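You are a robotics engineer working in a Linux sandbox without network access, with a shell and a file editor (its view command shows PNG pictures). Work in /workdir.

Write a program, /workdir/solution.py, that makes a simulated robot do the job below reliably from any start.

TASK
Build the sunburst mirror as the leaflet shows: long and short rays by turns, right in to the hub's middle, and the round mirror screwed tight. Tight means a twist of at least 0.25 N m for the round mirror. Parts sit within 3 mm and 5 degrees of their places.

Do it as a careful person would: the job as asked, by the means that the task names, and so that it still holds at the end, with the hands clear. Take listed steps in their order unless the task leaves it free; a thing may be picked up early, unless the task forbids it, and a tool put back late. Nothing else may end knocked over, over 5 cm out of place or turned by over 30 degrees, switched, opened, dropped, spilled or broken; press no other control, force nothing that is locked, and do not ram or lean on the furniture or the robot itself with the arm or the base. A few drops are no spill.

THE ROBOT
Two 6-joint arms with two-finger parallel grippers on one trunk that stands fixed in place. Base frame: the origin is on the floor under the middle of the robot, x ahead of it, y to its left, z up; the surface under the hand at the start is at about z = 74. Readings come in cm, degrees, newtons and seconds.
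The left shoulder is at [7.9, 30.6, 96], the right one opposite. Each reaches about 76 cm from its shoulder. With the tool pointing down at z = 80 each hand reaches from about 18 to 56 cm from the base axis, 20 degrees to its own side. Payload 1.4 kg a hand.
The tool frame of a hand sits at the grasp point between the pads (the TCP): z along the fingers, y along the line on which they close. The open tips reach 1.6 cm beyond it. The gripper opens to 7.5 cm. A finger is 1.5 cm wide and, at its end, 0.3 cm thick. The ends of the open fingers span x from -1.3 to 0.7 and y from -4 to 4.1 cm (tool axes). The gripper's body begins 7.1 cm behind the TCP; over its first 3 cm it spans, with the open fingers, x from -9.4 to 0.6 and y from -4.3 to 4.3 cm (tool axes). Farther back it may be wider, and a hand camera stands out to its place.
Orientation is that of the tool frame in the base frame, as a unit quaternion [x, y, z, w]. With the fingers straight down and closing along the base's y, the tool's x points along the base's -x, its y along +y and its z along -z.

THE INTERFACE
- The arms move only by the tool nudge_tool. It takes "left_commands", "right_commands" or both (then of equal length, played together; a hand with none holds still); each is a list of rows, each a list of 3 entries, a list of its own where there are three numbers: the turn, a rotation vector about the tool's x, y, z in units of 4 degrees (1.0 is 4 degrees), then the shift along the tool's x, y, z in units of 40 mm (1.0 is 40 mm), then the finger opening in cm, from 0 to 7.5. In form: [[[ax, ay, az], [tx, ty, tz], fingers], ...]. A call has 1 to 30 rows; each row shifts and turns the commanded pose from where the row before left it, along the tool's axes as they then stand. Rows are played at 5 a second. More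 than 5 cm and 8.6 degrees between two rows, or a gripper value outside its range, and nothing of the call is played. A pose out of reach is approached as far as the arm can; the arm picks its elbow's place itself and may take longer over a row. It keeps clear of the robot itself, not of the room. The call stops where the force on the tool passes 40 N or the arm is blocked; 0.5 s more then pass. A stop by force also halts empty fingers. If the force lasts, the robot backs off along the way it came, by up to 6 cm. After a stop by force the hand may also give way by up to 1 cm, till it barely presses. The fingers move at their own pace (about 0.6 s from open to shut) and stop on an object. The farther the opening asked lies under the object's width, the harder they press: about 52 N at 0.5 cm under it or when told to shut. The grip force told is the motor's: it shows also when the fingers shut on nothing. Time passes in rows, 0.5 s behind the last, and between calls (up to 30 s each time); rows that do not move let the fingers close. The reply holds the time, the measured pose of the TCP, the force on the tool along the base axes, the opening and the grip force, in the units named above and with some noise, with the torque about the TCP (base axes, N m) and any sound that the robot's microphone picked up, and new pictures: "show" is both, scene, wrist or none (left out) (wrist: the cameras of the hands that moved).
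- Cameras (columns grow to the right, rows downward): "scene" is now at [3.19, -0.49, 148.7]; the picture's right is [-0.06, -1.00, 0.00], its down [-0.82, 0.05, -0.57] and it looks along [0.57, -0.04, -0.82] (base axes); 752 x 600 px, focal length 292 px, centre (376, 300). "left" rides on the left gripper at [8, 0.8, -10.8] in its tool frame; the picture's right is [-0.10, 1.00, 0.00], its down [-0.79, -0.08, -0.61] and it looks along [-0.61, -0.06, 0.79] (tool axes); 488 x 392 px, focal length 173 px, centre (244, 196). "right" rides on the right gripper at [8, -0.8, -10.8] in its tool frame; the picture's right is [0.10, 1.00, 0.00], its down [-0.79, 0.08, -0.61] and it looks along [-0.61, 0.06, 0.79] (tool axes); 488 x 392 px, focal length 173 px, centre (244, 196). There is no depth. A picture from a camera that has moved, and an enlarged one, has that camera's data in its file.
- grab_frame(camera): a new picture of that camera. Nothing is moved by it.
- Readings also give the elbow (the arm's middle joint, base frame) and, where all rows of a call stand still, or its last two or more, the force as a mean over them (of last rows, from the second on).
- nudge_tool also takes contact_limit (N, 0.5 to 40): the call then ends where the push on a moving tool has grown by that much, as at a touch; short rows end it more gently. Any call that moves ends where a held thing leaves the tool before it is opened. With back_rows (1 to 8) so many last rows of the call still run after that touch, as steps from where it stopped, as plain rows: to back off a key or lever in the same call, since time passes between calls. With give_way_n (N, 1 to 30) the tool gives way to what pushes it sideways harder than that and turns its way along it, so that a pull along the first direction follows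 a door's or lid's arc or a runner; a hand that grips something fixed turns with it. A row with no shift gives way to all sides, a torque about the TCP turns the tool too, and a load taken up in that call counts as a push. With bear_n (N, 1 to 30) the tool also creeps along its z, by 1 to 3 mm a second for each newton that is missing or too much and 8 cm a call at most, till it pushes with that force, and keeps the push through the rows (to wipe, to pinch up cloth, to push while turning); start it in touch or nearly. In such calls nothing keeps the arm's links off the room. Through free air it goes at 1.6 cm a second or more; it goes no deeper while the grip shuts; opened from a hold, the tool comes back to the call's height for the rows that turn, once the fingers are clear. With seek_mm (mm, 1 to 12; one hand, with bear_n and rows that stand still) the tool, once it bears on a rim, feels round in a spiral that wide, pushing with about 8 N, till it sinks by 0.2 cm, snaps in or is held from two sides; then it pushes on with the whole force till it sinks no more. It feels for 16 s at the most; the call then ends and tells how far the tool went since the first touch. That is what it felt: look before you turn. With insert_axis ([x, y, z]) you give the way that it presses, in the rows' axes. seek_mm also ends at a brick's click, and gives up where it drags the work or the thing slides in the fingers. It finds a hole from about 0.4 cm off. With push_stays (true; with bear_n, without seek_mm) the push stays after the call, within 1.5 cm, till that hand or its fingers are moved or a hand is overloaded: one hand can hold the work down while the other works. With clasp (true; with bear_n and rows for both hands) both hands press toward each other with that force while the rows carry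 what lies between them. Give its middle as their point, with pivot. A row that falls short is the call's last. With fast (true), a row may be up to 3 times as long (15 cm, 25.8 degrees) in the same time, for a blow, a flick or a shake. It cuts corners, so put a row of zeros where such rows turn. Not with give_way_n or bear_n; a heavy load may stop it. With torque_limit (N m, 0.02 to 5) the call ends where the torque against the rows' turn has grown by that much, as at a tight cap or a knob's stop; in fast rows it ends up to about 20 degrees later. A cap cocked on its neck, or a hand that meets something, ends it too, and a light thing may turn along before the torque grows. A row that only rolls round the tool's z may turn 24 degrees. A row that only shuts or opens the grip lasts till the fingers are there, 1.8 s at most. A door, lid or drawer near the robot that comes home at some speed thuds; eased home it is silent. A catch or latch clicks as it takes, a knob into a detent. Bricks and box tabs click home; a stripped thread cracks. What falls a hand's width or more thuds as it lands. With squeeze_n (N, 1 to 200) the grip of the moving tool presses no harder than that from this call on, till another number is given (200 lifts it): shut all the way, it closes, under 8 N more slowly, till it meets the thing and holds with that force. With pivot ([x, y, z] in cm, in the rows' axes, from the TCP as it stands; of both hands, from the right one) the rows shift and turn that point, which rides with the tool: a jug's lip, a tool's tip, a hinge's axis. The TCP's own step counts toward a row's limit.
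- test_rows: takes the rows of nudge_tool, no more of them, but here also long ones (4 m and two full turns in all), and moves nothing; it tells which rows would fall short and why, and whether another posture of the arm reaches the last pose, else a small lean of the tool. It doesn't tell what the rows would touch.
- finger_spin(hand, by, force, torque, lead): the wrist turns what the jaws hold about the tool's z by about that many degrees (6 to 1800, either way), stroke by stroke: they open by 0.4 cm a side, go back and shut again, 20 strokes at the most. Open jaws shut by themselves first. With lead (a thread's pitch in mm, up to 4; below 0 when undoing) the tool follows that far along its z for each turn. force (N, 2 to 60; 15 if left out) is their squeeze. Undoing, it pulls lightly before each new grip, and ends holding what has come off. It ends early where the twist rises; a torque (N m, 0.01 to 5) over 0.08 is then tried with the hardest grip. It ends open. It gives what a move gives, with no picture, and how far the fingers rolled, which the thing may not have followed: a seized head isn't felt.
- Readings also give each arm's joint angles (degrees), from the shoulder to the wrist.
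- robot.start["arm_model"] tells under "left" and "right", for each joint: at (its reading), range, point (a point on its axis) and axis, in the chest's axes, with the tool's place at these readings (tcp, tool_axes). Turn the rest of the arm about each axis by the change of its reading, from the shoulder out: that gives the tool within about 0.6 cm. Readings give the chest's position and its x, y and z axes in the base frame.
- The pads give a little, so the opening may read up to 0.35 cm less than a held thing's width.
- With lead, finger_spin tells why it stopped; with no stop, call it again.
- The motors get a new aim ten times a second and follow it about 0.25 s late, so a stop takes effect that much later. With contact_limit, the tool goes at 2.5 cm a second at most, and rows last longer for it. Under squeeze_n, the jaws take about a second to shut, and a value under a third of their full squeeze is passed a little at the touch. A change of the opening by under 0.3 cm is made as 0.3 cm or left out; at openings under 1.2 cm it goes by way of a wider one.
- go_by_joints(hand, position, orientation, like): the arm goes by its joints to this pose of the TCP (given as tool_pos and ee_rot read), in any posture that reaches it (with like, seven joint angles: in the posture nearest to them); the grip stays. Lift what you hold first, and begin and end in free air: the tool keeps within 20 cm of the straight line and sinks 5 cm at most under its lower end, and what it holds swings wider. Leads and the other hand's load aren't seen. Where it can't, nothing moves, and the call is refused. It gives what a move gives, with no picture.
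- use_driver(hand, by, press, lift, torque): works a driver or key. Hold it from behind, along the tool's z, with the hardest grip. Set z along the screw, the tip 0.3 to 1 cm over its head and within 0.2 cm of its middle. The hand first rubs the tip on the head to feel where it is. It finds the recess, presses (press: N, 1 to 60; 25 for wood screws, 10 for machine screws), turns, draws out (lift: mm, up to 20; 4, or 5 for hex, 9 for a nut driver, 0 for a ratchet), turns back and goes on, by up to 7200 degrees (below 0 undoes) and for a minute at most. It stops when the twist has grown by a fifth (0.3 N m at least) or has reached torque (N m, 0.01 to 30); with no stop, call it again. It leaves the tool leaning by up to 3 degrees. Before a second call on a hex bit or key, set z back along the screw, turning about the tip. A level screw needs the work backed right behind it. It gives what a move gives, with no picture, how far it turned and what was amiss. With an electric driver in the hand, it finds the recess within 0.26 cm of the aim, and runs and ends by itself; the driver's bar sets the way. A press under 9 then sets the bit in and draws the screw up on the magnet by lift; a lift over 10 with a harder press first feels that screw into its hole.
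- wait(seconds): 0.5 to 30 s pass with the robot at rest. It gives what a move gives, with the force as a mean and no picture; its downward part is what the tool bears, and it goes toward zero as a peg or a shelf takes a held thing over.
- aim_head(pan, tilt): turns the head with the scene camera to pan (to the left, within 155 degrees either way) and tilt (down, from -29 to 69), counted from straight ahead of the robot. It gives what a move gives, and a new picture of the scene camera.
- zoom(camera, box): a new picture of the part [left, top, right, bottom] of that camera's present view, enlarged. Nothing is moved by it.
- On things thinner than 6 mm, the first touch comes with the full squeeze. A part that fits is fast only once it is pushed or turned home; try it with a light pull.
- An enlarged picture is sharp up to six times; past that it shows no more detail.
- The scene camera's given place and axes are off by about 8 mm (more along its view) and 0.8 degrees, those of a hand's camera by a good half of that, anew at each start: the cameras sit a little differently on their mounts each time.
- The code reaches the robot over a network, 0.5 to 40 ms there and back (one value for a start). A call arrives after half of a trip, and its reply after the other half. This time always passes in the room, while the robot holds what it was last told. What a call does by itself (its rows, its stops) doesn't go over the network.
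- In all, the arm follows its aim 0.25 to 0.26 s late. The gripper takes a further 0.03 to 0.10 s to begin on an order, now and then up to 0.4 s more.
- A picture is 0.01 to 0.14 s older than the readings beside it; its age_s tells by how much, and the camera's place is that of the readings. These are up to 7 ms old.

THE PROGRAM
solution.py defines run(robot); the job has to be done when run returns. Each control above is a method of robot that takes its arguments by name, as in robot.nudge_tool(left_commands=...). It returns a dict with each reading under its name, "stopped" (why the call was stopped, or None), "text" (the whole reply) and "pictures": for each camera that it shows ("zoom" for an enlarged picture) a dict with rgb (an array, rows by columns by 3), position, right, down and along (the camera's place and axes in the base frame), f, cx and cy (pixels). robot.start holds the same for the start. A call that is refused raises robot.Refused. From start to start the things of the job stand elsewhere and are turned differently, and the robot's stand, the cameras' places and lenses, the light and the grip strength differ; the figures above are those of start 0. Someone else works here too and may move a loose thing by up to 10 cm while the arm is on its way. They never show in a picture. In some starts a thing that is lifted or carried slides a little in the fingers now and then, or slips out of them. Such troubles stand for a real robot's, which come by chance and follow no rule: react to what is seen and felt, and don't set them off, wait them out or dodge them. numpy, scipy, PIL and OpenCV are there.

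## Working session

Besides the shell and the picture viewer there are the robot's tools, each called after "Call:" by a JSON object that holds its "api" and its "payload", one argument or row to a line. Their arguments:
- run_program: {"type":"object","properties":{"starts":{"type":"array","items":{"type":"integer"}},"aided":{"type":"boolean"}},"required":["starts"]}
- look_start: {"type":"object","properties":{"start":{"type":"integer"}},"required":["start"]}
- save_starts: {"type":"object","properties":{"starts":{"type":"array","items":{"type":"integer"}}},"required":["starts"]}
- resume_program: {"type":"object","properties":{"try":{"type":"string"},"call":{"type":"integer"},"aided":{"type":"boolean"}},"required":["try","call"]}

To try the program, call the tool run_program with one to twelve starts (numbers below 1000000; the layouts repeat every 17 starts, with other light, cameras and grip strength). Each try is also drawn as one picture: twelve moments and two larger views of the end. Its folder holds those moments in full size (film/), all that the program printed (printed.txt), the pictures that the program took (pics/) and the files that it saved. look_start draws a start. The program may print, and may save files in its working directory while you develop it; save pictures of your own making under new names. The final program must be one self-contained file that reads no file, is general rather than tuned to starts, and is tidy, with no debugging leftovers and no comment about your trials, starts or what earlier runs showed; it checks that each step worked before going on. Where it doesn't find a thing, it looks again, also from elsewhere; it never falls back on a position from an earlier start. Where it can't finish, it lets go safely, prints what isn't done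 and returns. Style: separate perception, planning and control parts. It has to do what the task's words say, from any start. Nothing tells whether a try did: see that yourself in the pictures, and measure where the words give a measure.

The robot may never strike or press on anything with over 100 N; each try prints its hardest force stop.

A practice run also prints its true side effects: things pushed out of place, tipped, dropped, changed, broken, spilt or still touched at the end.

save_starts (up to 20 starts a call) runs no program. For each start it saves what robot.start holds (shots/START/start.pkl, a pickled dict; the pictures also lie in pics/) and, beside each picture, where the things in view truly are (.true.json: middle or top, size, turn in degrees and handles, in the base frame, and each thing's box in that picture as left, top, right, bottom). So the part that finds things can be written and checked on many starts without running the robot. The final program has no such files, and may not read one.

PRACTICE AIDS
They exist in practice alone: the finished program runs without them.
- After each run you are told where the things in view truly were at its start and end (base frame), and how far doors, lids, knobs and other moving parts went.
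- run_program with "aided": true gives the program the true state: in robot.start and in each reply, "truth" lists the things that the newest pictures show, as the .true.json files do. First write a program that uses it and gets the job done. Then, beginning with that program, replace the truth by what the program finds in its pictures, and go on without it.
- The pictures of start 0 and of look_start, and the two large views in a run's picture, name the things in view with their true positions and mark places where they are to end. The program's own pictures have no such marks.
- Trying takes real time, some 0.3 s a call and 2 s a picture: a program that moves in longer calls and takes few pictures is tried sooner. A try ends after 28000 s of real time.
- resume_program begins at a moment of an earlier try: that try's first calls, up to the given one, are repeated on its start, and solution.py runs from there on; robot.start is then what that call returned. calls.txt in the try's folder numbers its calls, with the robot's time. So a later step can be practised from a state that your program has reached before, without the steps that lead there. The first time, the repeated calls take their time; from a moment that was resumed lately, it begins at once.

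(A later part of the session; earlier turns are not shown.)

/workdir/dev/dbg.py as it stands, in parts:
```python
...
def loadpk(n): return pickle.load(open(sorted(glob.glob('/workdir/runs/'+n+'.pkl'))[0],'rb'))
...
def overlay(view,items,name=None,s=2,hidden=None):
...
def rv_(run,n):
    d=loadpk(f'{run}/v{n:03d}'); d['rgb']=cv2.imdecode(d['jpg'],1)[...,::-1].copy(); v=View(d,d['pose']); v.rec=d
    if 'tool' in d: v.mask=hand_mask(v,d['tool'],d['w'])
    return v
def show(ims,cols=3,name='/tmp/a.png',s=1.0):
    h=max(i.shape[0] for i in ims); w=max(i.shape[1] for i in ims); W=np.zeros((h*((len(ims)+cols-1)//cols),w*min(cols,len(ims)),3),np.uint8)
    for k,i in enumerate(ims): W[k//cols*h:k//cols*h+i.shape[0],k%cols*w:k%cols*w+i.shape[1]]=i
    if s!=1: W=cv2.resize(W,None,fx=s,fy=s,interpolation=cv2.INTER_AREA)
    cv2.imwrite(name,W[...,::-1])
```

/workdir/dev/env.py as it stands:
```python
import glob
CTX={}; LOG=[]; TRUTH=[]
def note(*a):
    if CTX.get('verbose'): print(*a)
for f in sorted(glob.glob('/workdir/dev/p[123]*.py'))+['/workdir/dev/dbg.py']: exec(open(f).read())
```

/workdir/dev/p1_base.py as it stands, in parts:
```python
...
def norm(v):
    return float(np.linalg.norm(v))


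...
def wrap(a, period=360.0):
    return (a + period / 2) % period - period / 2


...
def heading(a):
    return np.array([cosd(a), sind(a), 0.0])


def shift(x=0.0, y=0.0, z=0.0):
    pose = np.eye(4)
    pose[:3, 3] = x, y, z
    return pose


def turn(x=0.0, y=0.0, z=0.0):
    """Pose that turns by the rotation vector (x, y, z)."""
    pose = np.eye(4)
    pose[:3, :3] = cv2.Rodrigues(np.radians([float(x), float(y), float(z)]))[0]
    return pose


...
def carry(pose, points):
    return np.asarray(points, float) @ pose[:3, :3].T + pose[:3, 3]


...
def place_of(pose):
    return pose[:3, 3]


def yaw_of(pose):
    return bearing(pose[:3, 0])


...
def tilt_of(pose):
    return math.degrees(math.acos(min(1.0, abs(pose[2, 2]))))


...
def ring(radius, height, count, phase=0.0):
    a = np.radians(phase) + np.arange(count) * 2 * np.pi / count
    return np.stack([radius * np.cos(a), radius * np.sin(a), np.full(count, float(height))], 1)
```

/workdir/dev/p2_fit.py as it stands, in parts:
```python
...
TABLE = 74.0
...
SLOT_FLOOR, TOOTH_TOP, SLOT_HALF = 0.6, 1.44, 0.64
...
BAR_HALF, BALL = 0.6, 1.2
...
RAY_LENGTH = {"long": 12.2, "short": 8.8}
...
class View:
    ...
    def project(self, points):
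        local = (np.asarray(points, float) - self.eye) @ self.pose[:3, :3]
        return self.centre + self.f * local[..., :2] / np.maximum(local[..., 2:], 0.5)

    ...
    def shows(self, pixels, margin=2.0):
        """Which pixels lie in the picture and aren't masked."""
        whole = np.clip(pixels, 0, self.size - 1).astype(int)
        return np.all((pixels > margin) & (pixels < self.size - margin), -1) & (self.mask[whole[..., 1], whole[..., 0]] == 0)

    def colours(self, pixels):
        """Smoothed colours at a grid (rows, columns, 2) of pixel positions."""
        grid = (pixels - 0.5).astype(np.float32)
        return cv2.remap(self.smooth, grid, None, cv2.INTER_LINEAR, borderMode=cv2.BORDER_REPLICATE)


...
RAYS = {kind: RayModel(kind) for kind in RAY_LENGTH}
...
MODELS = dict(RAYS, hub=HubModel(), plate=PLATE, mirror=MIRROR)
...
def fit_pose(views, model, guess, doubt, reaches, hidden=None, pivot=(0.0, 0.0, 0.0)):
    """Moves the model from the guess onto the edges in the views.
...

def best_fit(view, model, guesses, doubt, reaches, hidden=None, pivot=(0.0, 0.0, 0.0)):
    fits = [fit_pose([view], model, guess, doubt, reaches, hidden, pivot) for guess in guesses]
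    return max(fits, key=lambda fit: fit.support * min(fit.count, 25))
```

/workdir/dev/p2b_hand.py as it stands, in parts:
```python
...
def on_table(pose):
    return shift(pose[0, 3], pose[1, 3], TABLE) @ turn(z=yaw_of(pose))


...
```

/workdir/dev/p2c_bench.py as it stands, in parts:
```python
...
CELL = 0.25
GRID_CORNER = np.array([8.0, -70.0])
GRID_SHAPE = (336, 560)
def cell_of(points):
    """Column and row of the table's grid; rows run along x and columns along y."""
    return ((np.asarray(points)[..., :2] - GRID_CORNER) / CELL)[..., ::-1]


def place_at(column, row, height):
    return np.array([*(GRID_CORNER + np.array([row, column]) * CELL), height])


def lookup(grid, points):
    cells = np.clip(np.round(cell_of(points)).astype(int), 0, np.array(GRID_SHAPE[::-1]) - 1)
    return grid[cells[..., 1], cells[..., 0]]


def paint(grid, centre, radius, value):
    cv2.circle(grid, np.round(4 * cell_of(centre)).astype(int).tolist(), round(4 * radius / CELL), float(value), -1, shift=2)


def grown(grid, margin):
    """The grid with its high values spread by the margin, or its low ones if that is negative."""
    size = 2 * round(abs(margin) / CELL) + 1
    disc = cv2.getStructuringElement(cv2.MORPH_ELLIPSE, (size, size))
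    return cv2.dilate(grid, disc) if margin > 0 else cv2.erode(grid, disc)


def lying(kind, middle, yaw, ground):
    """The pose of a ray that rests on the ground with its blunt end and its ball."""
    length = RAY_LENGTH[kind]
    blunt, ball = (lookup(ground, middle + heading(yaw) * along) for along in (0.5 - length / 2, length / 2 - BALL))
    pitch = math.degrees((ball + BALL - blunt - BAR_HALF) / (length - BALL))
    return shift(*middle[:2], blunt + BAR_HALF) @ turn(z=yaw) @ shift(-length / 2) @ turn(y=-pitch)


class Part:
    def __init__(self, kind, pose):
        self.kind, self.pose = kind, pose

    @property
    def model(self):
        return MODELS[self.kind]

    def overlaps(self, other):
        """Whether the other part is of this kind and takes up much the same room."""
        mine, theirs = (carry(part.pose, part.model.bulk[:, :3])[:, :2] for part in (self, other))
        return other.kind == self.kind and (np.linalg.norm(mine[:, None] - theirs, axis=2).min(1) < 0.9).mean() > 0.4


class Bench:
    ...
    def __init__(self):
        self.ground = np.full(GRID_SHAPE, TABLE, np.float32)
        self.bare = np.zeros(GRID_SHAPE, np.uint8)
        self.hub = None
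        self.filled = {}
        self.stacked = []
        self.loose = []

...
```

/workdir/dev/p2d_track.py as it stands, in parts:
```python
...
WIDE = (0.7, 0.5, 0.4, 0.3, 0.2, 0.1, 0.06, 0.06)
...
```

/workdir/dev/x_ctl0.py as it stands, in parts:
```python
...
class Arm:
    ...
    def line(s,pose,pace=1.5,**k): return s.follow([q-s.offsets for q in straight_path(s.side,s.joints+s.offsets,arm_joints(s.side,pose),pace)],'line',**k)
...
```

View /tmp/b.png

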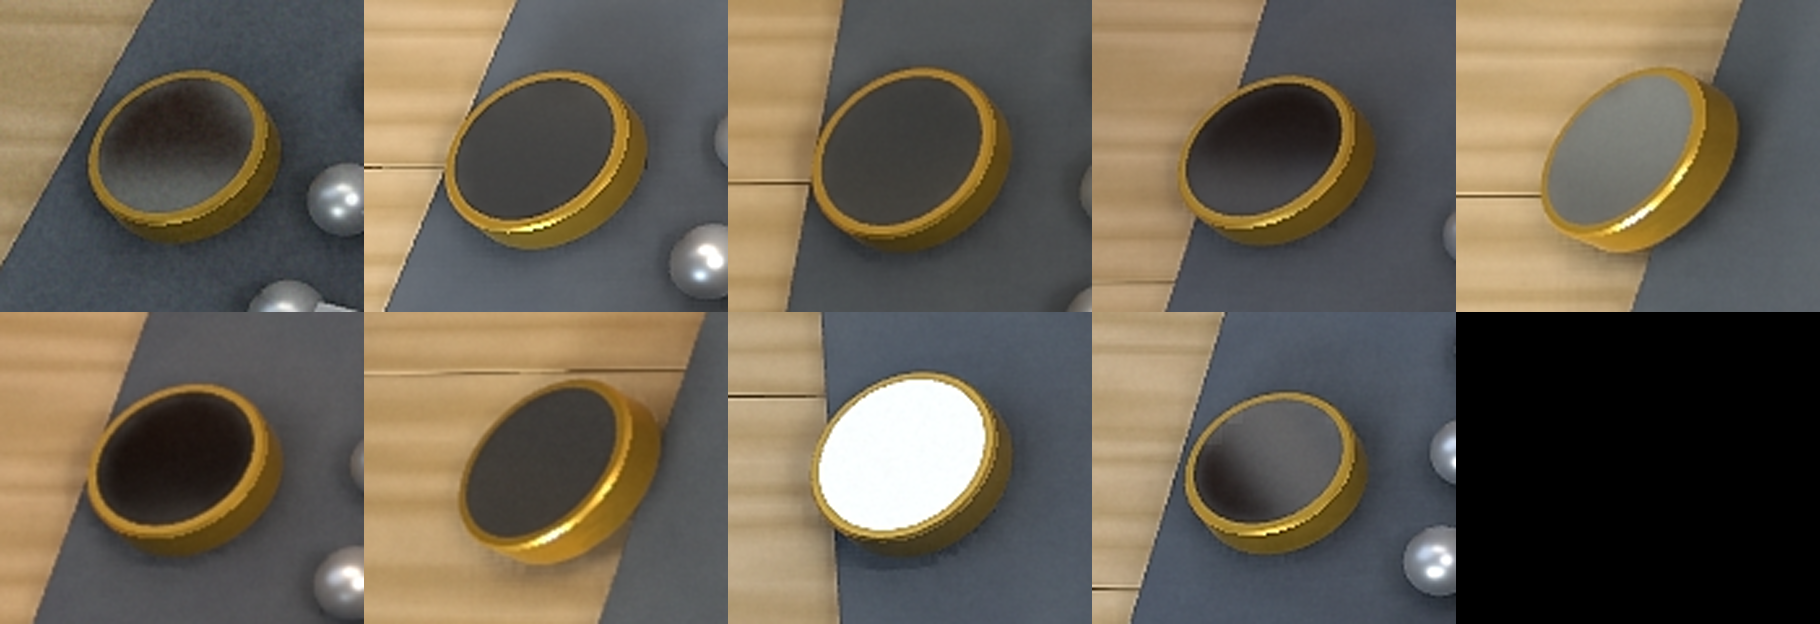

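```bash
cd /workdir/dev
python - <<'E'
import re
s=open('p2c_bench.py').read()
a=s.index('def lying('); b=s.index('class Part:')
s=s[:a]+'''def lying(kind, middle, yaw, floor):
    """The pose in which a ray with this middle and yaw comes to rest on the floor."""
    model = RAYS[kind]
    blunt, along = middle - heading(yaw) * model.length / 2, model.bulk[:, 0]
    least = lookup(floor, blunt + np.outer(along, heading(yaw))) + model.bulk[:, 4]
    pitches = np.arange(-0.3, 0.3, 0.005)
    heights = (least - np.outer(pitches, along)).max(1)
    best = np.argmin(heights + pitches * 0.58 * model.length)
    return shift(*blunt[:2], heights[best]) @ turn(z=yaw) @ turn(y=-math.degrees(pitches[best]))


def resting(model, middle, floor):
    """The pose in which a round part with this middle comes to rest on the floor."""
    spread = np.concatenate([ring(share * model.radius, 0.0, 16) for share in (0.2, 0.4, 0.6, 0.8, 0.95)])
    pitches = np.concatenate([ring(size, 0.0, 24) for size in np.arange(0.0, 0.3, 0.02)])
    heights = (lookup(floor, middle + spread) - pitches @ spread.T).max(1)
    x, y, _ = np.degrees(pitches[heights.argmin()])
    return shift(*middle[:2], heights.min()) @ turn(y, -x)


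'''+s[b:]
s=s.replace('''        self.ground = np.full(GRID_SHAPE, TABLE, np.float32)
        self.bare''','''        self.floor = np.full(GRID_SHAPE, TABLE, np.float32)
        self.ground = self.floor.copy()
        self.bare''')
open('p2c_bench.py','w').write(s)
E
cat > p2e_survey.py <<'E'
# ---------------------------------------------------------------------------
# Perception: the survey of the table
# ---------------------------------------------------------------------------

MAT_TOP, RACK_TOP, SIGN_TOP, TALLEST = 74.8, 75.4, 77.6, 101.0
MAP_LEVEL = RACK_TOP
STAMP = np.indices((65, 65)).transpose(1, 2, 0) * CELL - 32 * CELL


def ramp(values, low, high):
    return np.clip((values - low) / (high - low), 0.0, 1.0).astype(np.float32)


def filtered(grid, stamp):
    return cv2.filter2D(grid, -1, stamp.astype(np.float32), borderType=cv2.BORDER_CONSTANT)


def mean_of(cells):
    """A stamp that takes the mean over these of its cells."""
    return cells / cells.sum()


def band(inner, outer, centre=(0.0, 0.0)):
    radius = np.linalg.norm(STAMP - centre, axis=2)
    return (radius >= inner) & (radius <= outer)


def cleaned(cells, radius):
    """The cells without the specks and lines that are narrower than twice the radius."""
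    return grown(grown(cells.astype(np.uint8), -radius), radius) > 0


def widened(cells, margin):
    return grown(cells.astype(np.uint8), margin) > 0


def peaks(score, least, count):
    """Column and row of the highest peaks, at least 1.5 cm apart."""
    rows, columns = np.nonzero((score >= grown(score, 1.5)) & (score > least))
    return [(columns[k], rows[k]) for k in np.argsort(-score[rows, columns])[:count]]


def box_round(cells):
    return cv2.minAreaRect(np.argwhere(cells)[:, ::-1].astype(np.float32))


class Survey:
    """The table as seen from above, put together from one or more views, by its colours."""

    def __init__(self, views):
        self.views = views
        grid = np.dstack([*(np.indices(GRID_SHAPE) * CELL + GRID_CORNER[:, None, None]), np.full(GRID_SHAPE, MAP_LEVEL)])
        colours, self.seen = np.zeros((*GRID_SHAPE, 3), np.float32), np.zeros(GRID_SHAPE, bool)
        for view in views:
            pixels = view.project(grid)
            shown = view.shows(pixels)
            colours[shown] = view.colours(pixels)[shown]
            self.seen |= shown
        logs = np.log(colours + 4.0)
        tones = np.dstack([logs[..., 0] - logs[..., 1], logs[..., 2] - logs[..., 1], np.log(colours.mean(2) + 4.0)])
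        woody = self.seen & (tones[..., 1] < -0.12) & (tones[..., 1] > -0.6) & (tones[..., 0] > 0.0)
        red, blue, light = (tones - np.median(tones[woody], axis=0)).transpose(2, 0, 1)
        grey = ramp(blue, 0.1, 0.2) * ramp(red, -0.45, -0.3) * self.seen
        self.gold = ramp(-blue, 0.2, 0.45) * ramp(red, -0.2, -0.1)
        self.teal = ramp(-red, 0.35, 0.6)
        self.brown = ramp(red, 0.0, 0.1) * ramp(-light, 0.25, 0.5) * (1.0 - self.gold)
        self.silver = grey * ramp(light, -0.5, -0.25)
        self.slate = grey * ramp(-light, 0.25, 0.45) > 0.5
        self.wood = (np.abs(red) < 0.13) & (np.abs(blue) < 0.13) & (light > -0.9) & (light < 0.45) & self.seen
        self.dbg = (red, blue, light, colours)  #dbg
        self.map_table()
        self.map_floor([])

    def view_of(self, place):
        return min(self.views, key=lambda v: np.abs(v.project(place) / v.size - 0.5).max())

    def along_sight(self, place, height):
        """Where a thing that shows at this place of the map is, if it has this height."""
        eye = self.view_of(place).eye
        return eye + (place - eye) * (height - eye[2]) / (place[2] - eye[2])

    def footprint(self, parts, margin):
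        """The cells of the map that show these parts."""
        covered = np.zeros(GRID_SHAPE, np.uint8)
        for part in parts:
            for place, (radius, rise) in zip(carry(part.pose, part.model.bulk[:, :3]), part.model.bulk[:, 3:]):
                for level in (0.0, rise):
                    paint(covered, self.along_sight(place + [0.0, 0.0, level], MAP_LEVEL), radius + margin, 1)
        return covered > 0

    def map_table(self):
        """Marks the table's top and, as the place to search, all of it but the leaflet."""
        wood = cleaned(self.wood, 0.5)
        middle = wood[:, round(cell_of([0.0, -40.0])[0]):round(cell_of([0.0, 40.0])[0])]
        self.front = int(np.percentile(middle.argmax(0), 25)) + 2
        self.table = np.maximum.accumulate(wood, axis=0)
        self.table[:self.front] = False
        count, labels, sizes, _ = cv2.connectedComponentsWithStats(
            cleaned(self.table & ~self.wood & ~widened(cleaned(self.slate, 1.0), 3.0), 2.0).astype(np.uint8))
        paper = np.isin(labels, [k for k in range(1, count) if sizes[k, cv2.CC_STAT_WIDTH] * CELL > 34.0])
        self.paper = np.maximum.accumulate(paper, axis=0)
        self.field = ~widened(self.paper, 1.0)
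        self.field[:max(self.front - 4, 0)] = False

    def map_floor(self, parts):
        """Marks the heights of mats and racks, and where the signs stand."""
        free = ~self.footprint(parts, 0.8) & self.field
        free[:self.front + 2] = False
        slate = cleaned(self.slate & free, 0.5)
        count, labels = cv2.connectedComponents(widened(slate, 2.5).astype(np.uint8))
        self.floor, self.signs = np.full(GRID_SHAPE, TABLE, np.float32), np.zeros(GRID_SHAPE, np.uint8)
        for label in range(1, count):
            box = box_round((labels == label) & slate)
            if 18.0 < min(box[1]) * CELL and max(box[1]) * CELL < 40.0:
                corners = np.array([self.along_sight(place_at(*c, MAP_LEVEL), MAT_TOP) for c in cv2.boxPoints(box)])
                mat = cv2.fillConvexPoly(np.zeros(GRID_SHAPE, np.uint8), np.round(cell_of(corners)).astype(np.int32), 1)
                self.floor[mat > 0] = MAT_TOP
                rails = cleaned(self.wood & free & widened(mat, -1.0), 0.25)
                if rails.any() and min(box_round(rails)[1]) * CELL < 9.0:
                    cv2.fillConvexPoly(self.floor, np.round(cv2.boxPoints(box_round(rails))).astype(np.int32), RACK_TOP)
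                ends = cell_of(corners[np.argsort(corners[:, 0])[2:]] + [0.6, 0.0, 0.0])
                cv2.line(self.signs, *np.round(ends).astype(int).tolist(), 1, 2)

    def ground(self, parts):
        """The heights of all but these parts; an unknown thing counts as high as it can be."""
        known = self.wood | ~self.seen | self.footprint(parts, 0.8) | (grown(self.floor, 1.0) > TABLE)
        unknown = widened(widened(cleaned(self.table & ~known, 0.75) | self.paper, 1.5), -1.5)
        ground, depth = np.where(self.signs > 0, np.float32(SIGN_TOP), self.floor), np.zeros(GRID_SHAPE[1], np.float32)
        for row, present in zip(ground, unknown):
            depth = (depth + CELL) * present
            np.maximum(row, np.minimum(TABLE + 4.0 * depth, TALLEST), out=row)
        return ground

    def find_hub(self, filled):
        score = filtered(self.brown, mean_of(band(4.4, 6.4)) - mean_of(band(0.0, 3.0) | band(7.6, 8.0)))
        for cell in peaks(score * self.field, 0.12, 3):
            place = self.along_sight(place_at(*cell, MAP_LEVEL), TABLE + TOOTH_TOP)
            fit = find_hub(self.view_of(place), shift(*place[:2], TABLE), 1.5, filled)
            if fit is not None:
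                return fit
        return None

    def find_disc(self, kind, known):
        """The plate or the mirror where it lies apart from the known parts; None if it isn't seen."""
        model, free = MODELS[kind], self.field & ~self.footprint(known, 0.3)
        if kind == "plate":
            score = filtered(self.silver * free, mean_of(band(0.0, 6.4)) - 2.0 * mean_of(band(7.3, 8.0)))
        else:
            score = filtered(self.gold * free, mean_of(band(2.2, 3.2)) - mean_of(band(0.0, 1.8) | band(3.8, 4.5)))
        options = []
        for column, row in peaks(score * free, 0.12, 3):
            spot = place_at(column, row, MAP_LEVEL)
            middle = self.along_sight(spot, lookup(self.floor, spot) + 0.6 * model.height)
            guesses = [resting(model, middle + offset, self.floor) for offset in np.r_[np.zeros((1, 3)), ring(0.7, 0.0, 4)]]
            fit = best_fit(self.view_of(spot), model, guesses, [1.0, 1.0, 0.02, 4.0, 4.0, 0.01], WIDE)
            options.append((fit.support + score[row, column], fit.pose))
            CTX.setdefault('cand', []).append((kind, spot, score[row, column], fit.support))  #dbg
        merit, pose = max(options, key=lambda pair: pair[0], default=(0.0, None))
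        return Part(kind, pose) if merit > 0.7 else None

    def ray_scores(self, kind, free):
        """For each cell, how well a ray with its middle there suits the colours, and its yaw."""
        length, yaws, scores = RAY_LENGTH[kind], np.arange(0.0, 360.0, 6.0), []
        bar_colour, ball_colour = (self.gold, self.teal) if kind == "short" else (self.silver, self.silver)
        for yaw in yaws:
            along, across = STAMP @ heading(yaw)[:2] + length / 2, np.abs(STAMP @ heading(yaw + 90.0)[:2])
            beside, centre = (along > 0.0) & (along < length - 2 * BALL), heading(yaw)[:2] * (length / 2 - BALL)
            bar = filtered(bar_colour * free, mean_of(beside & (across < 0.5)) - mean_of(beside & (np.abs(across - 1.35) < 0.3)))
            ball = filtered(ball_colour * free, mean_of(band(0.0, BALL, centre) & (across > 0.5))
                            - mean_of(band(1.6, 2.1, centre) & ((along > length - BALL) | (across > 1.2))))
            scores.append(0.6 * bar + 0.4 * ball - np.maximum(0.3 - np.minimum(bar, ball), 0.0))
        return np.max(scores, 0), yaws[np.argmax(scores, 0)]

    def find_rays(self, kind, count, known):
        """Up to so many rays of this kind, apart from the known parts."""
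        score, yaws = self.ray_scores(kind, ~self.footprint([part for part in known if part.kind != "hub"], 0.1))
        options = []
        for column, row in peaks(score * self.field, 0.3, count + 4):
            spot, yaw = place_at(column, row, MAP_LEVEL), yaws[row, column]
            level = carry(lying(kind, spot, yaw, self.floor), RAYS[kind].ball / 2)[2]
            pose = lying(kind, self.along_sight(spot, level), yaw, self.floor)
            guesses = [pose @ shift(along) @ turn(x=roll) for along in (0.0, -0.5, 0.5) for roll in (0.0, 45.0)]
            fit = best_fit(self.view_of(spot), RAYS[kind], guesses, [0.5, 0.5, 0.02, 2.0, 1.5, 4.0], WIDE[2:], None, (6.0, 0.0, 0.0))
            options.append((score[row, column] + 0.3 * fit.support, fit.pose))
            CTX.setdefault('cand', []).append((kind, spot, score[row, column], fit.support))  #dbg
        rays = []
        for merit, pose in sorted(options, key=lambda pair: -pair[0]):
            ray = Part(kind, pose)
            if merit > 0.5 and len(rays) < count and not any(ray.overlaps(other) for other in rays + known):
                rays.append(ray)
        return rays
E
cat > t29.py <<'E'
exec(open('/workdir/dev/env.py').read())
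import sys,time
ims=[]
for run in sys.argv[1:]:
    V=[rv_(run,k) for k in range(4)]; t0=time.time(); CTX['cand']=[]
    S=Survey(V); h=S.find_hub(None)
    e=V[2].eye; p=place_of(h.pose); d=(p-e)*(TABLE-p[2])/(p[2]-e[2]); 
    parts=[Part('hub',on_table(shift(*d)@h.pose))]
    parts+=[p for p in [S.find_disc('plate',parts)] if p]
    for k in RAYS: parts+=S.find_rays(k,7,parts)
    parts+=[p for p in [S.find_disc('mirror',parts)] if p]; S.map_floor(parts)
    parts=[p for p in parts if p.kind!='mirror']; parts+=[p for p in [S.find_disc('mirror',parts)] if p]
    g=S.ground(parts)
    T=[t for t in loadpk(run+'/truth') if 'board' not in t['name'] and 'leaf' not in t['name']]
    err=[]
    for t in T:
        k=[k for k in MODELS if k in t['name']][0]; c=[(carry(p.pose,[RAY_LENGTH[k]/2,0,0] if k in RAYS else [0,0,t['size'][2]/2]),p) for p in parts if p.kind==k]
        m=min(c,key=lambda o:norm(o[0]-t['centre']),default=None)
        err.append(np.r_[m[0]-t['centre'],wrap(yaw_of(m[1].pose)-t['yaw'])*(k in RAYS)] if m else np.full(4,99.))
    err=np.array(err); med=np.median(err,0); bad=[(t['name'],t['centre'],e.round(1)) for t,e in zip(T,err-med) if np.abs(e[:2]).max()>1.1 or abs(e[2])>.4 or abs(e[3])>4]
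    print(run[-2:],len(parts),len(T),f'{time.time()-t0:.1f}s',med,bad)
    for k in MODELS:
        c=sorted([(round(float(sc),2),round(s,2)) for kk,sp,sc,s in CTX['cand'] if kk==k])[::-1]
        if c: print('   ',k,*(c[5:9] if k in RAYS else c[:3]),end='')
    print([round(tilt_of(p.pose)) for p in parts if p.kind in('plate','mirror')])
    im=S.dbg[3].astype(np.uint8).copy(); im[~S.field]=im[~S.field]*.5; im[...,0][g>TABLE+1.5]=255; im[...,2][g==np.float32(MAT_TOP)]=160; im[...,2][g==np.float32(RACK_TOP)]=255
    for p in parts:
        for u in cell_of(carry(p.pose,p.model.hull)): cv2.circle(im,tuple(np.round(u).astype(int).tolist()),1,(0,255,0),-1)
    ims.append(im[::-1,::-1])
show(ims,3)
E
python t29.py $(cd ../runs; ls -d 030_*) 2>&1 | cut -c1-500
```

```text
34 17 16 3.0s [ 0.33 -1.14 -0.03 -1.22] [('long ray', [36.8, 25.4, 76.0], array([ 1.2,  0.7, -0.3,  0.2])), ('long ray', [45.3, 23.5, 76.0], array([ 1.2,  0.3, -0.2, -1.6])), ('long ray', [49.5, 22.5, 76.0], array([ 1.4,  0.3, -0.3, -1.1]))]
    long (0.87, 0.58) (0.86, 0.54) (0.49, 0.51) (0.48, 0.61)    short (0.96, 0.93) (0.94, 0.89)    plate (0.91, 0.72) (0.19, 0.5) (0.19, 0.07)    mirror (0.44, 0.97) (0.44, 0.97) (0.15, 0.25)[1, 0]
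35 17 16 3.0s [ 0.84 -0.51 -0.   -0.01] []
    long (0.82, 0.94) (0.81, 0.67) (0.53, 0.73) (0.5, 0.5)    short (0.96, 0.82) (0.91, 0.84) (0.34, 0.45)    plate (0.93, 0.66) (0.93, 0.66) (0.21, 0.3)    mirror (0.45, 0.97) (0.45, 0.97) (0.15, 0.25)[1, 2]
36 17 16 3.0s [-0.25 -0.53  0.    0.54] [('long ray', [21.3, 29.0, 75.8], array([ 0.4, -1.3,  0.4, -0.5]))]
    long (0.79, 0.52) (0.74, 0.58) (0.7, 0.54) (0.7, 0.53)    short (0.97, 0.77) (0.92, 0.88)    plate (0.92, 0.61) (0.33, 0.38) (0.27, 0.4)    mirror (0.44, 0.54) (0.44, 0.54) (0.41, 0.7)[1, 4]
37 17 16 2.9s [ 0.47 -1.18 -0.    0.15] [('long ray', [28.2, 37.5, 76.0], array([ 0.2, -0.4,  0. ,  4.3])), ('long ray', [49.9, 38.3, 76.0], array([ 0.6,  0.2, -0.6,  0.5])), ('long ray', [54.3, 38.5, 76.0], array([ 0.4,  0.1, -0.4,  1.3]))]
    long (0.83, 0.85) (0.81, 0.91) (0.54, 0.75) (0.47, 0.56)    short (0.95, 0.97) (0.92, 0.99)    plate (0.95, 0.88) (0.23, 0.31) (0.19, 0.46)    mirror (0.44, 0.79) (0.44, 0.79) (0.17, 0.68)[2, 2]
38 17 16 3.0s [ 1.74  0.36 -0.    0.  ] []
    long (0.88, 0.58) (0.87, 0.57) (0.53, 0.54) (0.52, 0.69)    short (0.95, 0.82) (0.92, 1.0)    plate (0.94, 0.7) (0.3, 0.46) (0.27, 0.39)    mirror (0.44, 0.98) (0.44, 0.98) (0.29, 0.57)[2, 14]
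39 17 16 3.2s [-0.15  0.3  -0.02  0.21] []
    long (0.84, 0.53) (0.82, 0.76) (0.59, 0.62) (0.45, 0.63)    short (0.95, 1.0) (0.9, 0.73) (0.55, 0.57) (0.49, 0.44)    plate (0.91, 0.66) (0.18, 0.34) (0.17, 0.36)    mirror (0.47, 0.96) (0.47, 0.96) (0.18, 0.47)[2, 1]
40 17 16 3.0s [-1.52 -0.46 -0.08  1.23] [('long ray', [31.6, 35.4, 76.0], array([-0.1, -1.4, -0.2, -0.3])), ('long ray', [36.0, 35.4, 76.0], array([-0.3, -1.4, -0.2, -0.2])), ('long ray', [40.3, 35.4, 76.0], array([-0.3, -1.3, -0.2,  0.1])), ('long ray', [49.0, 35.4, 76.0], array([-0.4, -0.4, -0.5,  3.1])), ('long ray', [53.4, 35.4, 76.0], array([-0.5,  0.2, -0.5,  1.5]))]
    long (0.88, 0.82) (0.84, 0.61) (0.54, 0.7) (0.53, 0.64)    short (0.96, 0.79) (0.94, 0.89)    plate (0.93, 0.78) (0.27, 0.37) (0.27, 0.36)    mirror (0.43, 0.72) (0.43, 0.72) (0.26, 0.55)[2, 11]
41 17 16 2.8s [ 1.93 -0.02 -0.02  0.21] [('short ray', [31.7, -27.1, 76.0], array([ 0. ,  0. , -0.1, -4.9])), ('short ray', [44.7, -31.4, 76.0], array([-4.1, -0.1, -0. , -0.1])), ('short ray', [49.1, -31.4, 76.0], array([-4.1, -0.1, -0. , -0.1]))]
    long (0.84, 0.53) (0.83, 0.62) (0.51, 0.76) (0.46, 0.82)    short (0.97, 0.88) (0.9, 0.99)    plate (0.92, 0.72) (0.2, 0.54) (0.2, 0.36)    mirror (0.23, 0.88) (0.23, 0.88)[1, 3]
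42 17 16 2.9s [ 0.47  0.58 -0.   -0.21] [('long ray', [36.6, 25.4, 76.0], array([ 1.1,  0.2, -0.2, -0.7])), ('long ray', [58.4, 25.4, 76.0], array([ 0.9, -0.2, -0.5,  2.7]))]
    long (0.92, 0.56) (0.83, 0.7) (0.53, 0.58) (0.52, 0.81)    short (0.95, 0.81) (0.94, 0.82)    plate (0.89, 0.64) (0.22, 0.4) (0.21, 0.53)    mirror (0.43, 0.96) (0.43, 0.96) (0.15, 0.31)[2, 2]
```

View /tmp/a.png

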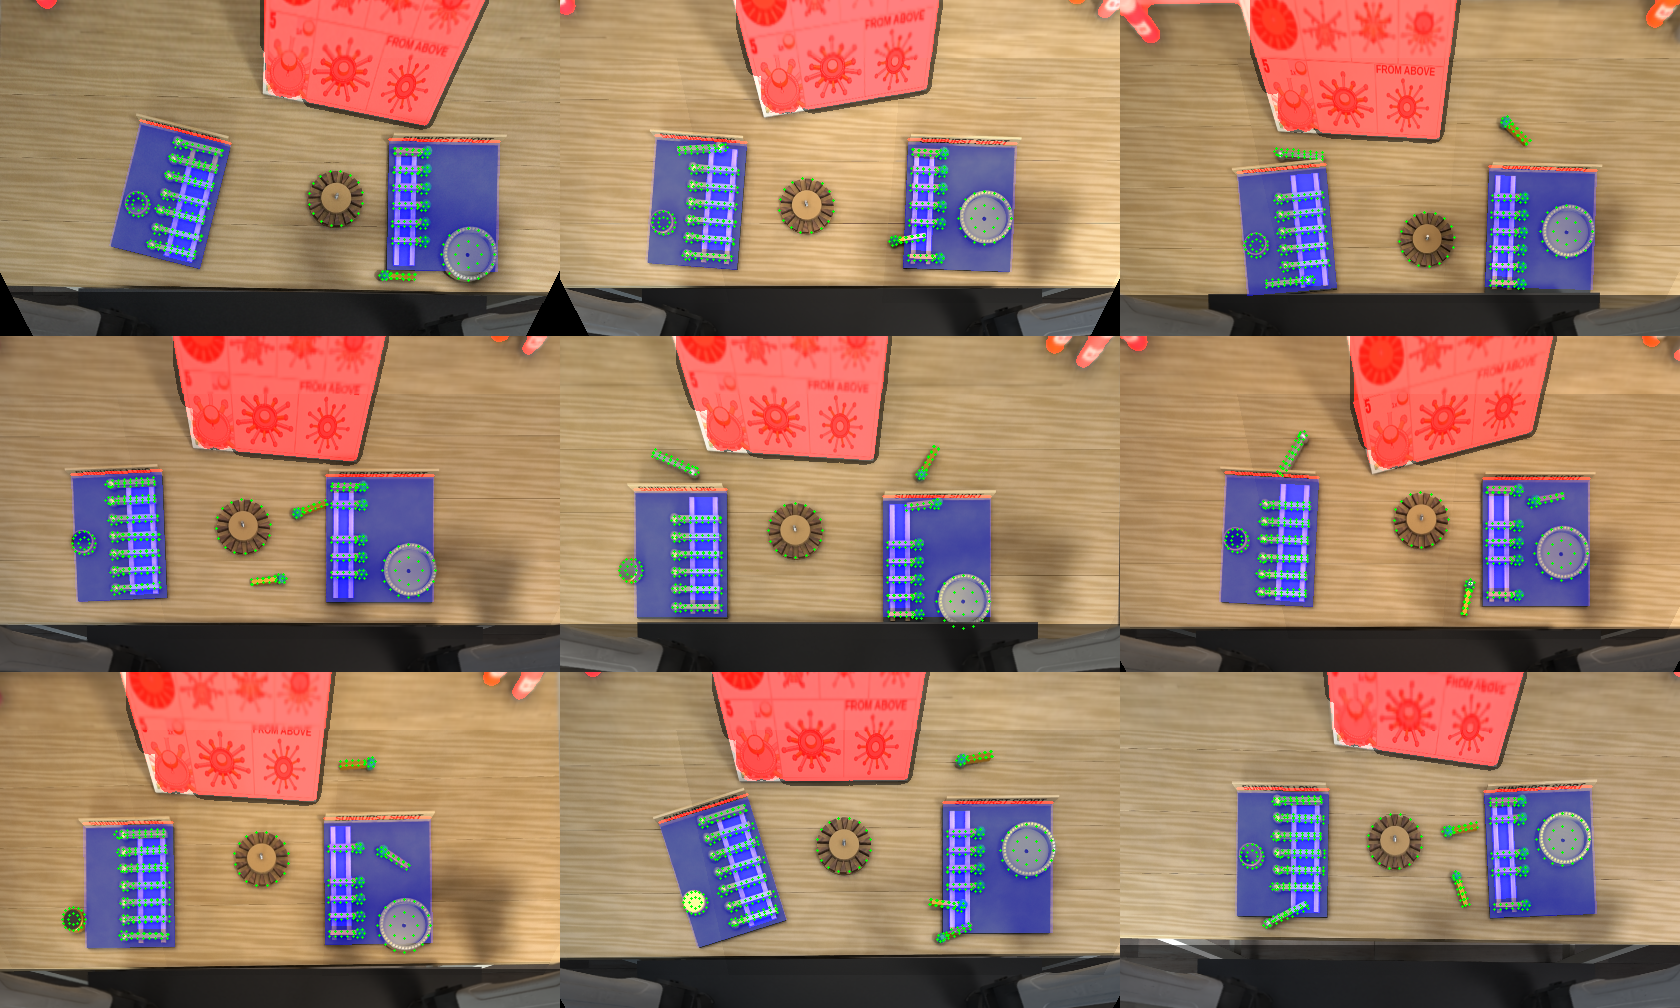

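```bash
cd /workdir/dev; cat > t32.py <<'E'
exec(open('env.py').read())
import sys
ims=[]
for r in sys.argv[1:]:
    V=[rv_(f'030_start{r}',k) for k in range(4)]; S=Survey(V); R=S.find_rays('long',7,[S.find_disc('plate',[])])
    u=V[1].project(np.array([carry(p.pose,p.model.ball/2) for p in R])); c=np.median(u,0).astype(int)
    im=overlay(V[1],[(p.model,p.pose) for p in R],s=3)[3*max(c[1]-150,0):3*(c[1]+150),3*(c[0]-100):3*(c[0]+100)]; ims.append(im)
show(ims,3,name='/tmp/b.png')
E
python t32.py 34 40 42
```

```text
(no output)
```

View /tmp/b.png

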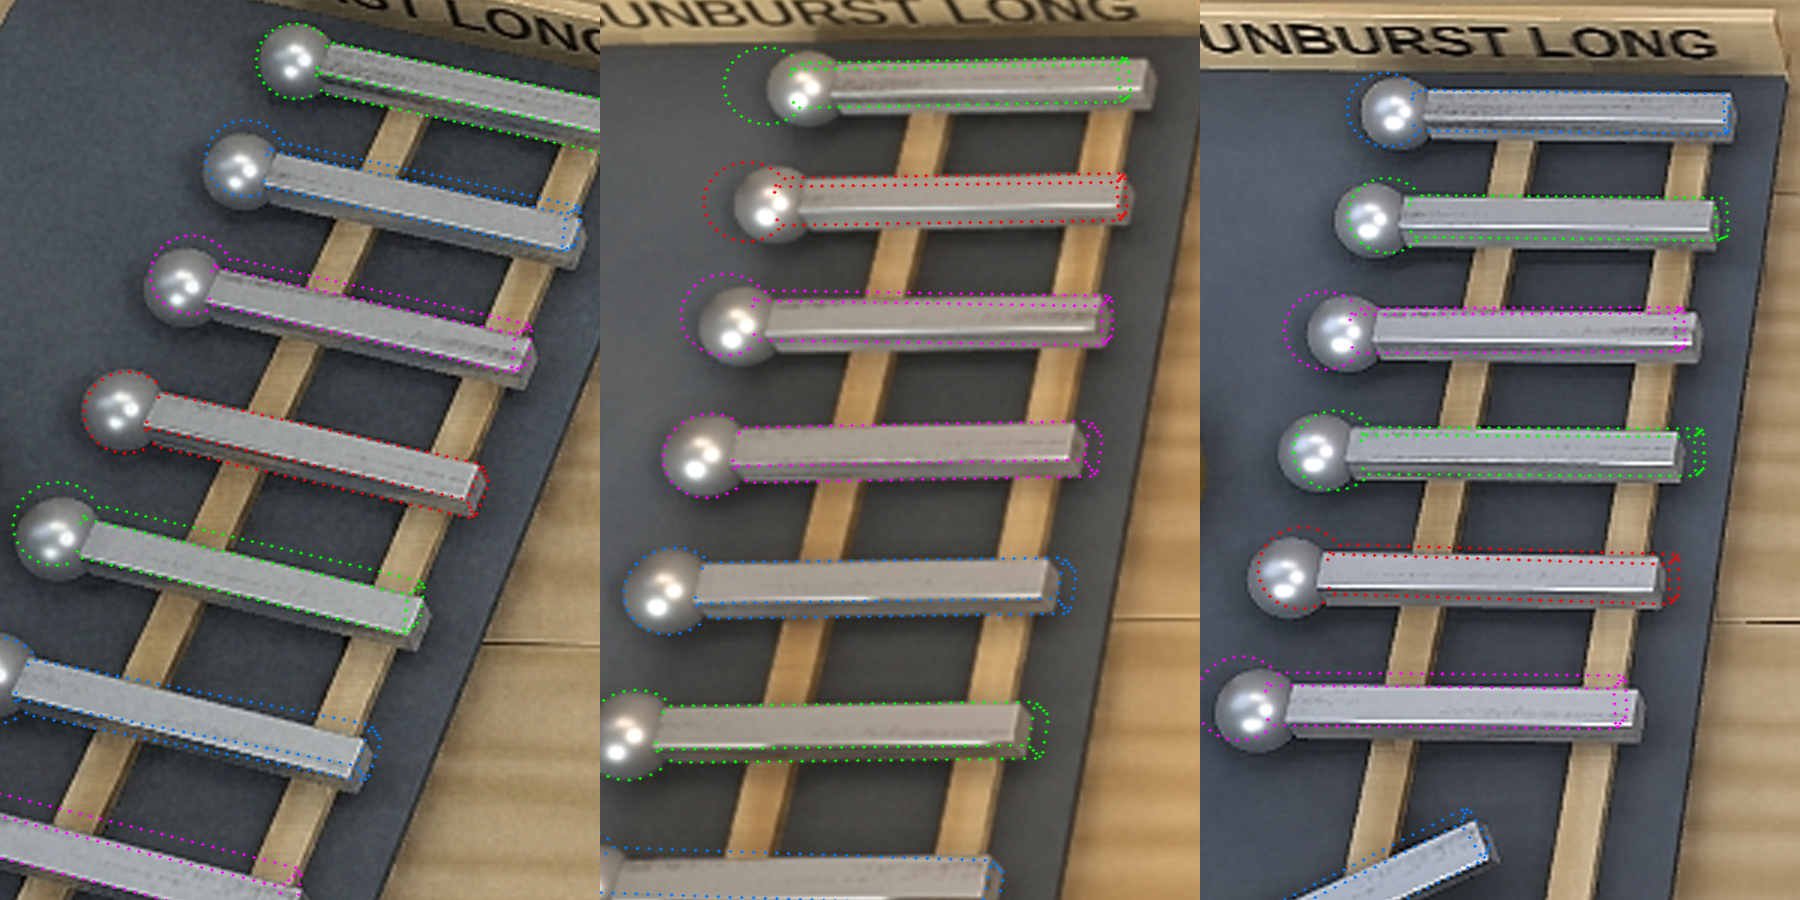

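```bash
cd /workdir/dev; python - <<'E'
s=open('p2_fit.py').read()
a=s.index('def best_fit(')
s=s[:a]+'''def best_fit(view, model, guesses, doubt, reaches, hidden=None, pivot=(0.0, 0.0, 0.0), enough=1.0):
    """The best of the fits from these guesses, or the first with enough support."""
    fits = []
    for guess in guesses:
        fits.append(fit_pose([view], model, guess, doubt, reaches, hidden, pivot))
        if fits[-1].support > enough and fits[-1].count >= 25:
            break
    return max(fits, key=lambda fit: fit.support * min(fit.count, 25))


'''
open('p2_fit.py','w').write(s)
s=open('p2e_survey.py').read()
s=s.replace('''self.along_sight(spot, level), yaw''','''self.along_sight(spot, level + 0.4 * (kind == "long")), yaw''')
s=s.replace('''            guesses = [pose @ shift(along) @ turn(x=roll) for along in (0.0, -0.5, 0.5) for roll in (0.0, 45.0)]
            fit = best_fit(self.view_of(spot), RAYS[kind], guesses, [0.5, 0.5, 0.02, 2.0, 1.5, 4.0], WIDE[2:], None, (6.0, 0.0, 0.0))
''','''            guesses = [pose @ shift(x, y) @ turn(x=roll) for roll in (0.0, 45.0) for x in (0.0, -0.6, 0.6) for y in (0.0, -0.35, 0.35)]
            fit = best_fit(self.view_of(spot), RAYS[kind], guesses, [0.5, 0.5, 0.05, 2.0, 1.5, 4.0], WIDE[2:], None, (6.0, 0.0, 0.0), 0.88)
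''')
s=s.replace("peaks(score * self.field, 0.3, count + 4)","peaks(score * self.field, 0.3, count + 2)")
s=s.replace('''        count, labels, sizes, _ = cv2.connectedComponentsWithStats(
            cleaned(self.table & ~self.wood & ~widened(cleaned(self.slate, 1.0), 3.0), 2.0).astype(np.uint8))
        paper = np.isin(labels, [k for k in range(1, count) if sizes[k, cv2.CC_STAT_WIDTH] * CELL > 34.0])
''','''        count, labels = cv2.connectedComponents(cleaned(self.table & ~self.wood, 2.0).astype(np.uint8))
        patches = [labels == label for label in range(1, count)]
        paper = np.any([patch & (patch.sum() * CELL ** 2 > 400.0) & (self.slate[patch].mean() < 0.15) for patch in patches], 0)
''')
open('p2e_survey.py','w').write(s)
E
python t29.py $(cd ../runs; ls -d 030_*) 2>&1 | cut -c1-400; python t32.py 34 40 42
```

```text
34 17 16 3.1s [ 0.33 -1.21 -0.02 -1.22] [('long ray', [28.3, 27.4, 76.0], array([ 1.1,  1. , -0.3, -0. ])), ('long ray', [45.3, 23.5, 76.0], array([ 1.1,  0.4,  0. , -0.1]))]
    long (0.87, 0.59) (0.86, 0.66) (0.49, 0.51) (0.48, 0.65)    short (0.96, 0.92) (0.94, 0.89)    plate (0.91, 0.72) (0.19, 0.5) (0.19, 0.07)    mirror (0.44, 0.97) (0.44, 0.97) (0.15, 0.25)[1, 0]
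35 17 16 3.5s [ 0.84 -0.52 -0.01 -0.08] [('long ray', [39.9, 32.7, 76.0], array([ 0.6,  0.4, -0.4, -0. ]))]
    long (0.82, 0.95) (0.81, 0.67) (0.53, 0.73) (0.5, 0.6)    short (0.96, 0.83) (0.91, 0.87) (0.34, 0.52)    plate (0.93, 0.66) (0.93, 0.66) (0.21, 0.3)    mirror (0.45, 0.97) (0.45, 0.97) (0.15, 0.25)[1, 2]
36 17 16 3.9s [-0.22 -0.51  0.    0.7 ] [('long ray', [21.3, 29.0, 75.8], array([ 0.5, -1.2,  0.2, -0.6]))]
    long (0.79, 0.52) (0.74, 0.58) (0.7, 0.66) (0.7, 0.56)    short (0.97, 0.77) (0.92, 0.9)    plate (0.92, 0.61) (0.33, 0.38) (0.27, 0.4)    mirror (0.44, 0.54) (0.44, 0.54) (0.41, 0.7)[1, 4]
37 17 16 3.4s [ 0.47 -1.17 -0.01  0.02] [('long ray', [28.2, 37.5, 76.0], array([ 0.2, -0.1, -0.3,  7.3]))]
    long (0.83, 0.83) (0.81, 0.91) (0.54, 0.76) (0.47, 0.62)    short (0.95, 0.96) (0.92, 0.99)    plate (0.95, 0.88) (0.23, 0.31) (0.19, 0.46)    mirror (0.44, 0.79) (0.44, 0.79) (0.17, 0.68)[2, 2]
38 17 16 3.3s [ 1.74  0.38 -0.01  0.  ] []
    long (0.88, 0.59) (0.87, 0.56) (0.53, 0.55) (0.52, 0.69)    short (0.95, 0.84) (0.92, 0.99)    plate (0.94, 0.7) (0.3, 0.46) (0.27, 0.39)    mirror (0.44, 0.98) (0.44, 0.98) (0.29, 0.57)[2, 14]
39 17 16 4.2s [-0.23  0.17 -0.01  0.1 ] [('long ray', [49.3, 27.9, 76.0], array([0.1, 0.2, 0. , 7.7]))]
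    long (0.84, 0.55) (0.82, 0.77) (0.59, 0.65) (0.45, 0.68)    short (0.95, 0.99) (0.9, 0.8) (0.55, 0.7) (0.49, 0.48)    plate (0.91, 0.66) (0.18, 0.34) (0.17, 0.36)    mirror (0.47, 0.96) (0.47, 0.96) (0.18, 0.47)[2, 1]
40 17 16 3.8s [-1.38 -0.46 -0.17  1.24] [('long ray', [31.6, 35.4, 76.0], array([-0.2, -1.4, -0.1, -0.3])), ('long ray', [36.0, 35.4, 76.0], array([-0.4, -1.4, -0.1, -0.2])), ('long ray', [40.3, 35.4, 76.0], array([-0.5, -1.3, -0.1,  0.1])), ('long ray', [44.7, 35.4, 76.0], array([ 3.6, -0.5, -0.1,  3.3])), ('short ray', [46.3, -28.3, 75.8], array([ 0.7,  0.3, -0.5,  2.1]))]
    long (0.88, 0.82) (0.84, 0.61) (0.54, 0.72) (0.53, 0.64)    short (0.96, 0.83) (0.94, 0.88)    plate (0.93, 0.78) (0.27, 0.37) (0.27, 0.36)    mirror (0.43, 0.72) (0.43, 0.72) (0.26, 0.55)[2, 11]
41 17 16 3.3s [ 1.85 -0.07 -0.    0.35] [('short ray', [31.7, -27.1, 76.0], array([ 0.1,  0.1, -0.1, -5.1])), ('short ray', [44.7, -31.4, 76.0], array([-4.1, -0. , -0. , -0.2])), ('short ray', [49.1, -31.4, 76.0], array([-4. , -0. , -0. , -0.3])), ('long ray', [53.7, 28.6, 76.0], array([-0. ,  1.6, -0.2,  2.5]))]
    long (0.84, 0.65) (0.83, 0.61) (0.51, 0.77) (0.46, 0.82)    short (0.97, 0.88) (0.9, 0.99)    plate (0.92, 0.72) (0.2, 0.54) (0.2, 0.36)    mirror (0.23, 0.88) (0.23, 0.88)[1, 3]
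42 17 16 3.5s [ 0.63  0.48 -0.01 -0.16] [('short ray', [52.5, -15.8, 75.0], array([-0. , -0.2, -0.6, -1.3])), ('long ray', [54.0, 25.4, 76.0], array([ 0.9, -0.9, -0.6, -0. ]))]
    long (0.92, 0.62) (0.83, 0.7) (0.53, 0.63) (0.52, 0.82)    short (0.95, 0.81) (0.94, 0.85)    plate (0.89, 0.64) (0.22, 0.4) (0.21, 0.53)    mirror (0.43, 0.96) (0.43, 0.96) (0.15, 0.31)[2, 2]
```

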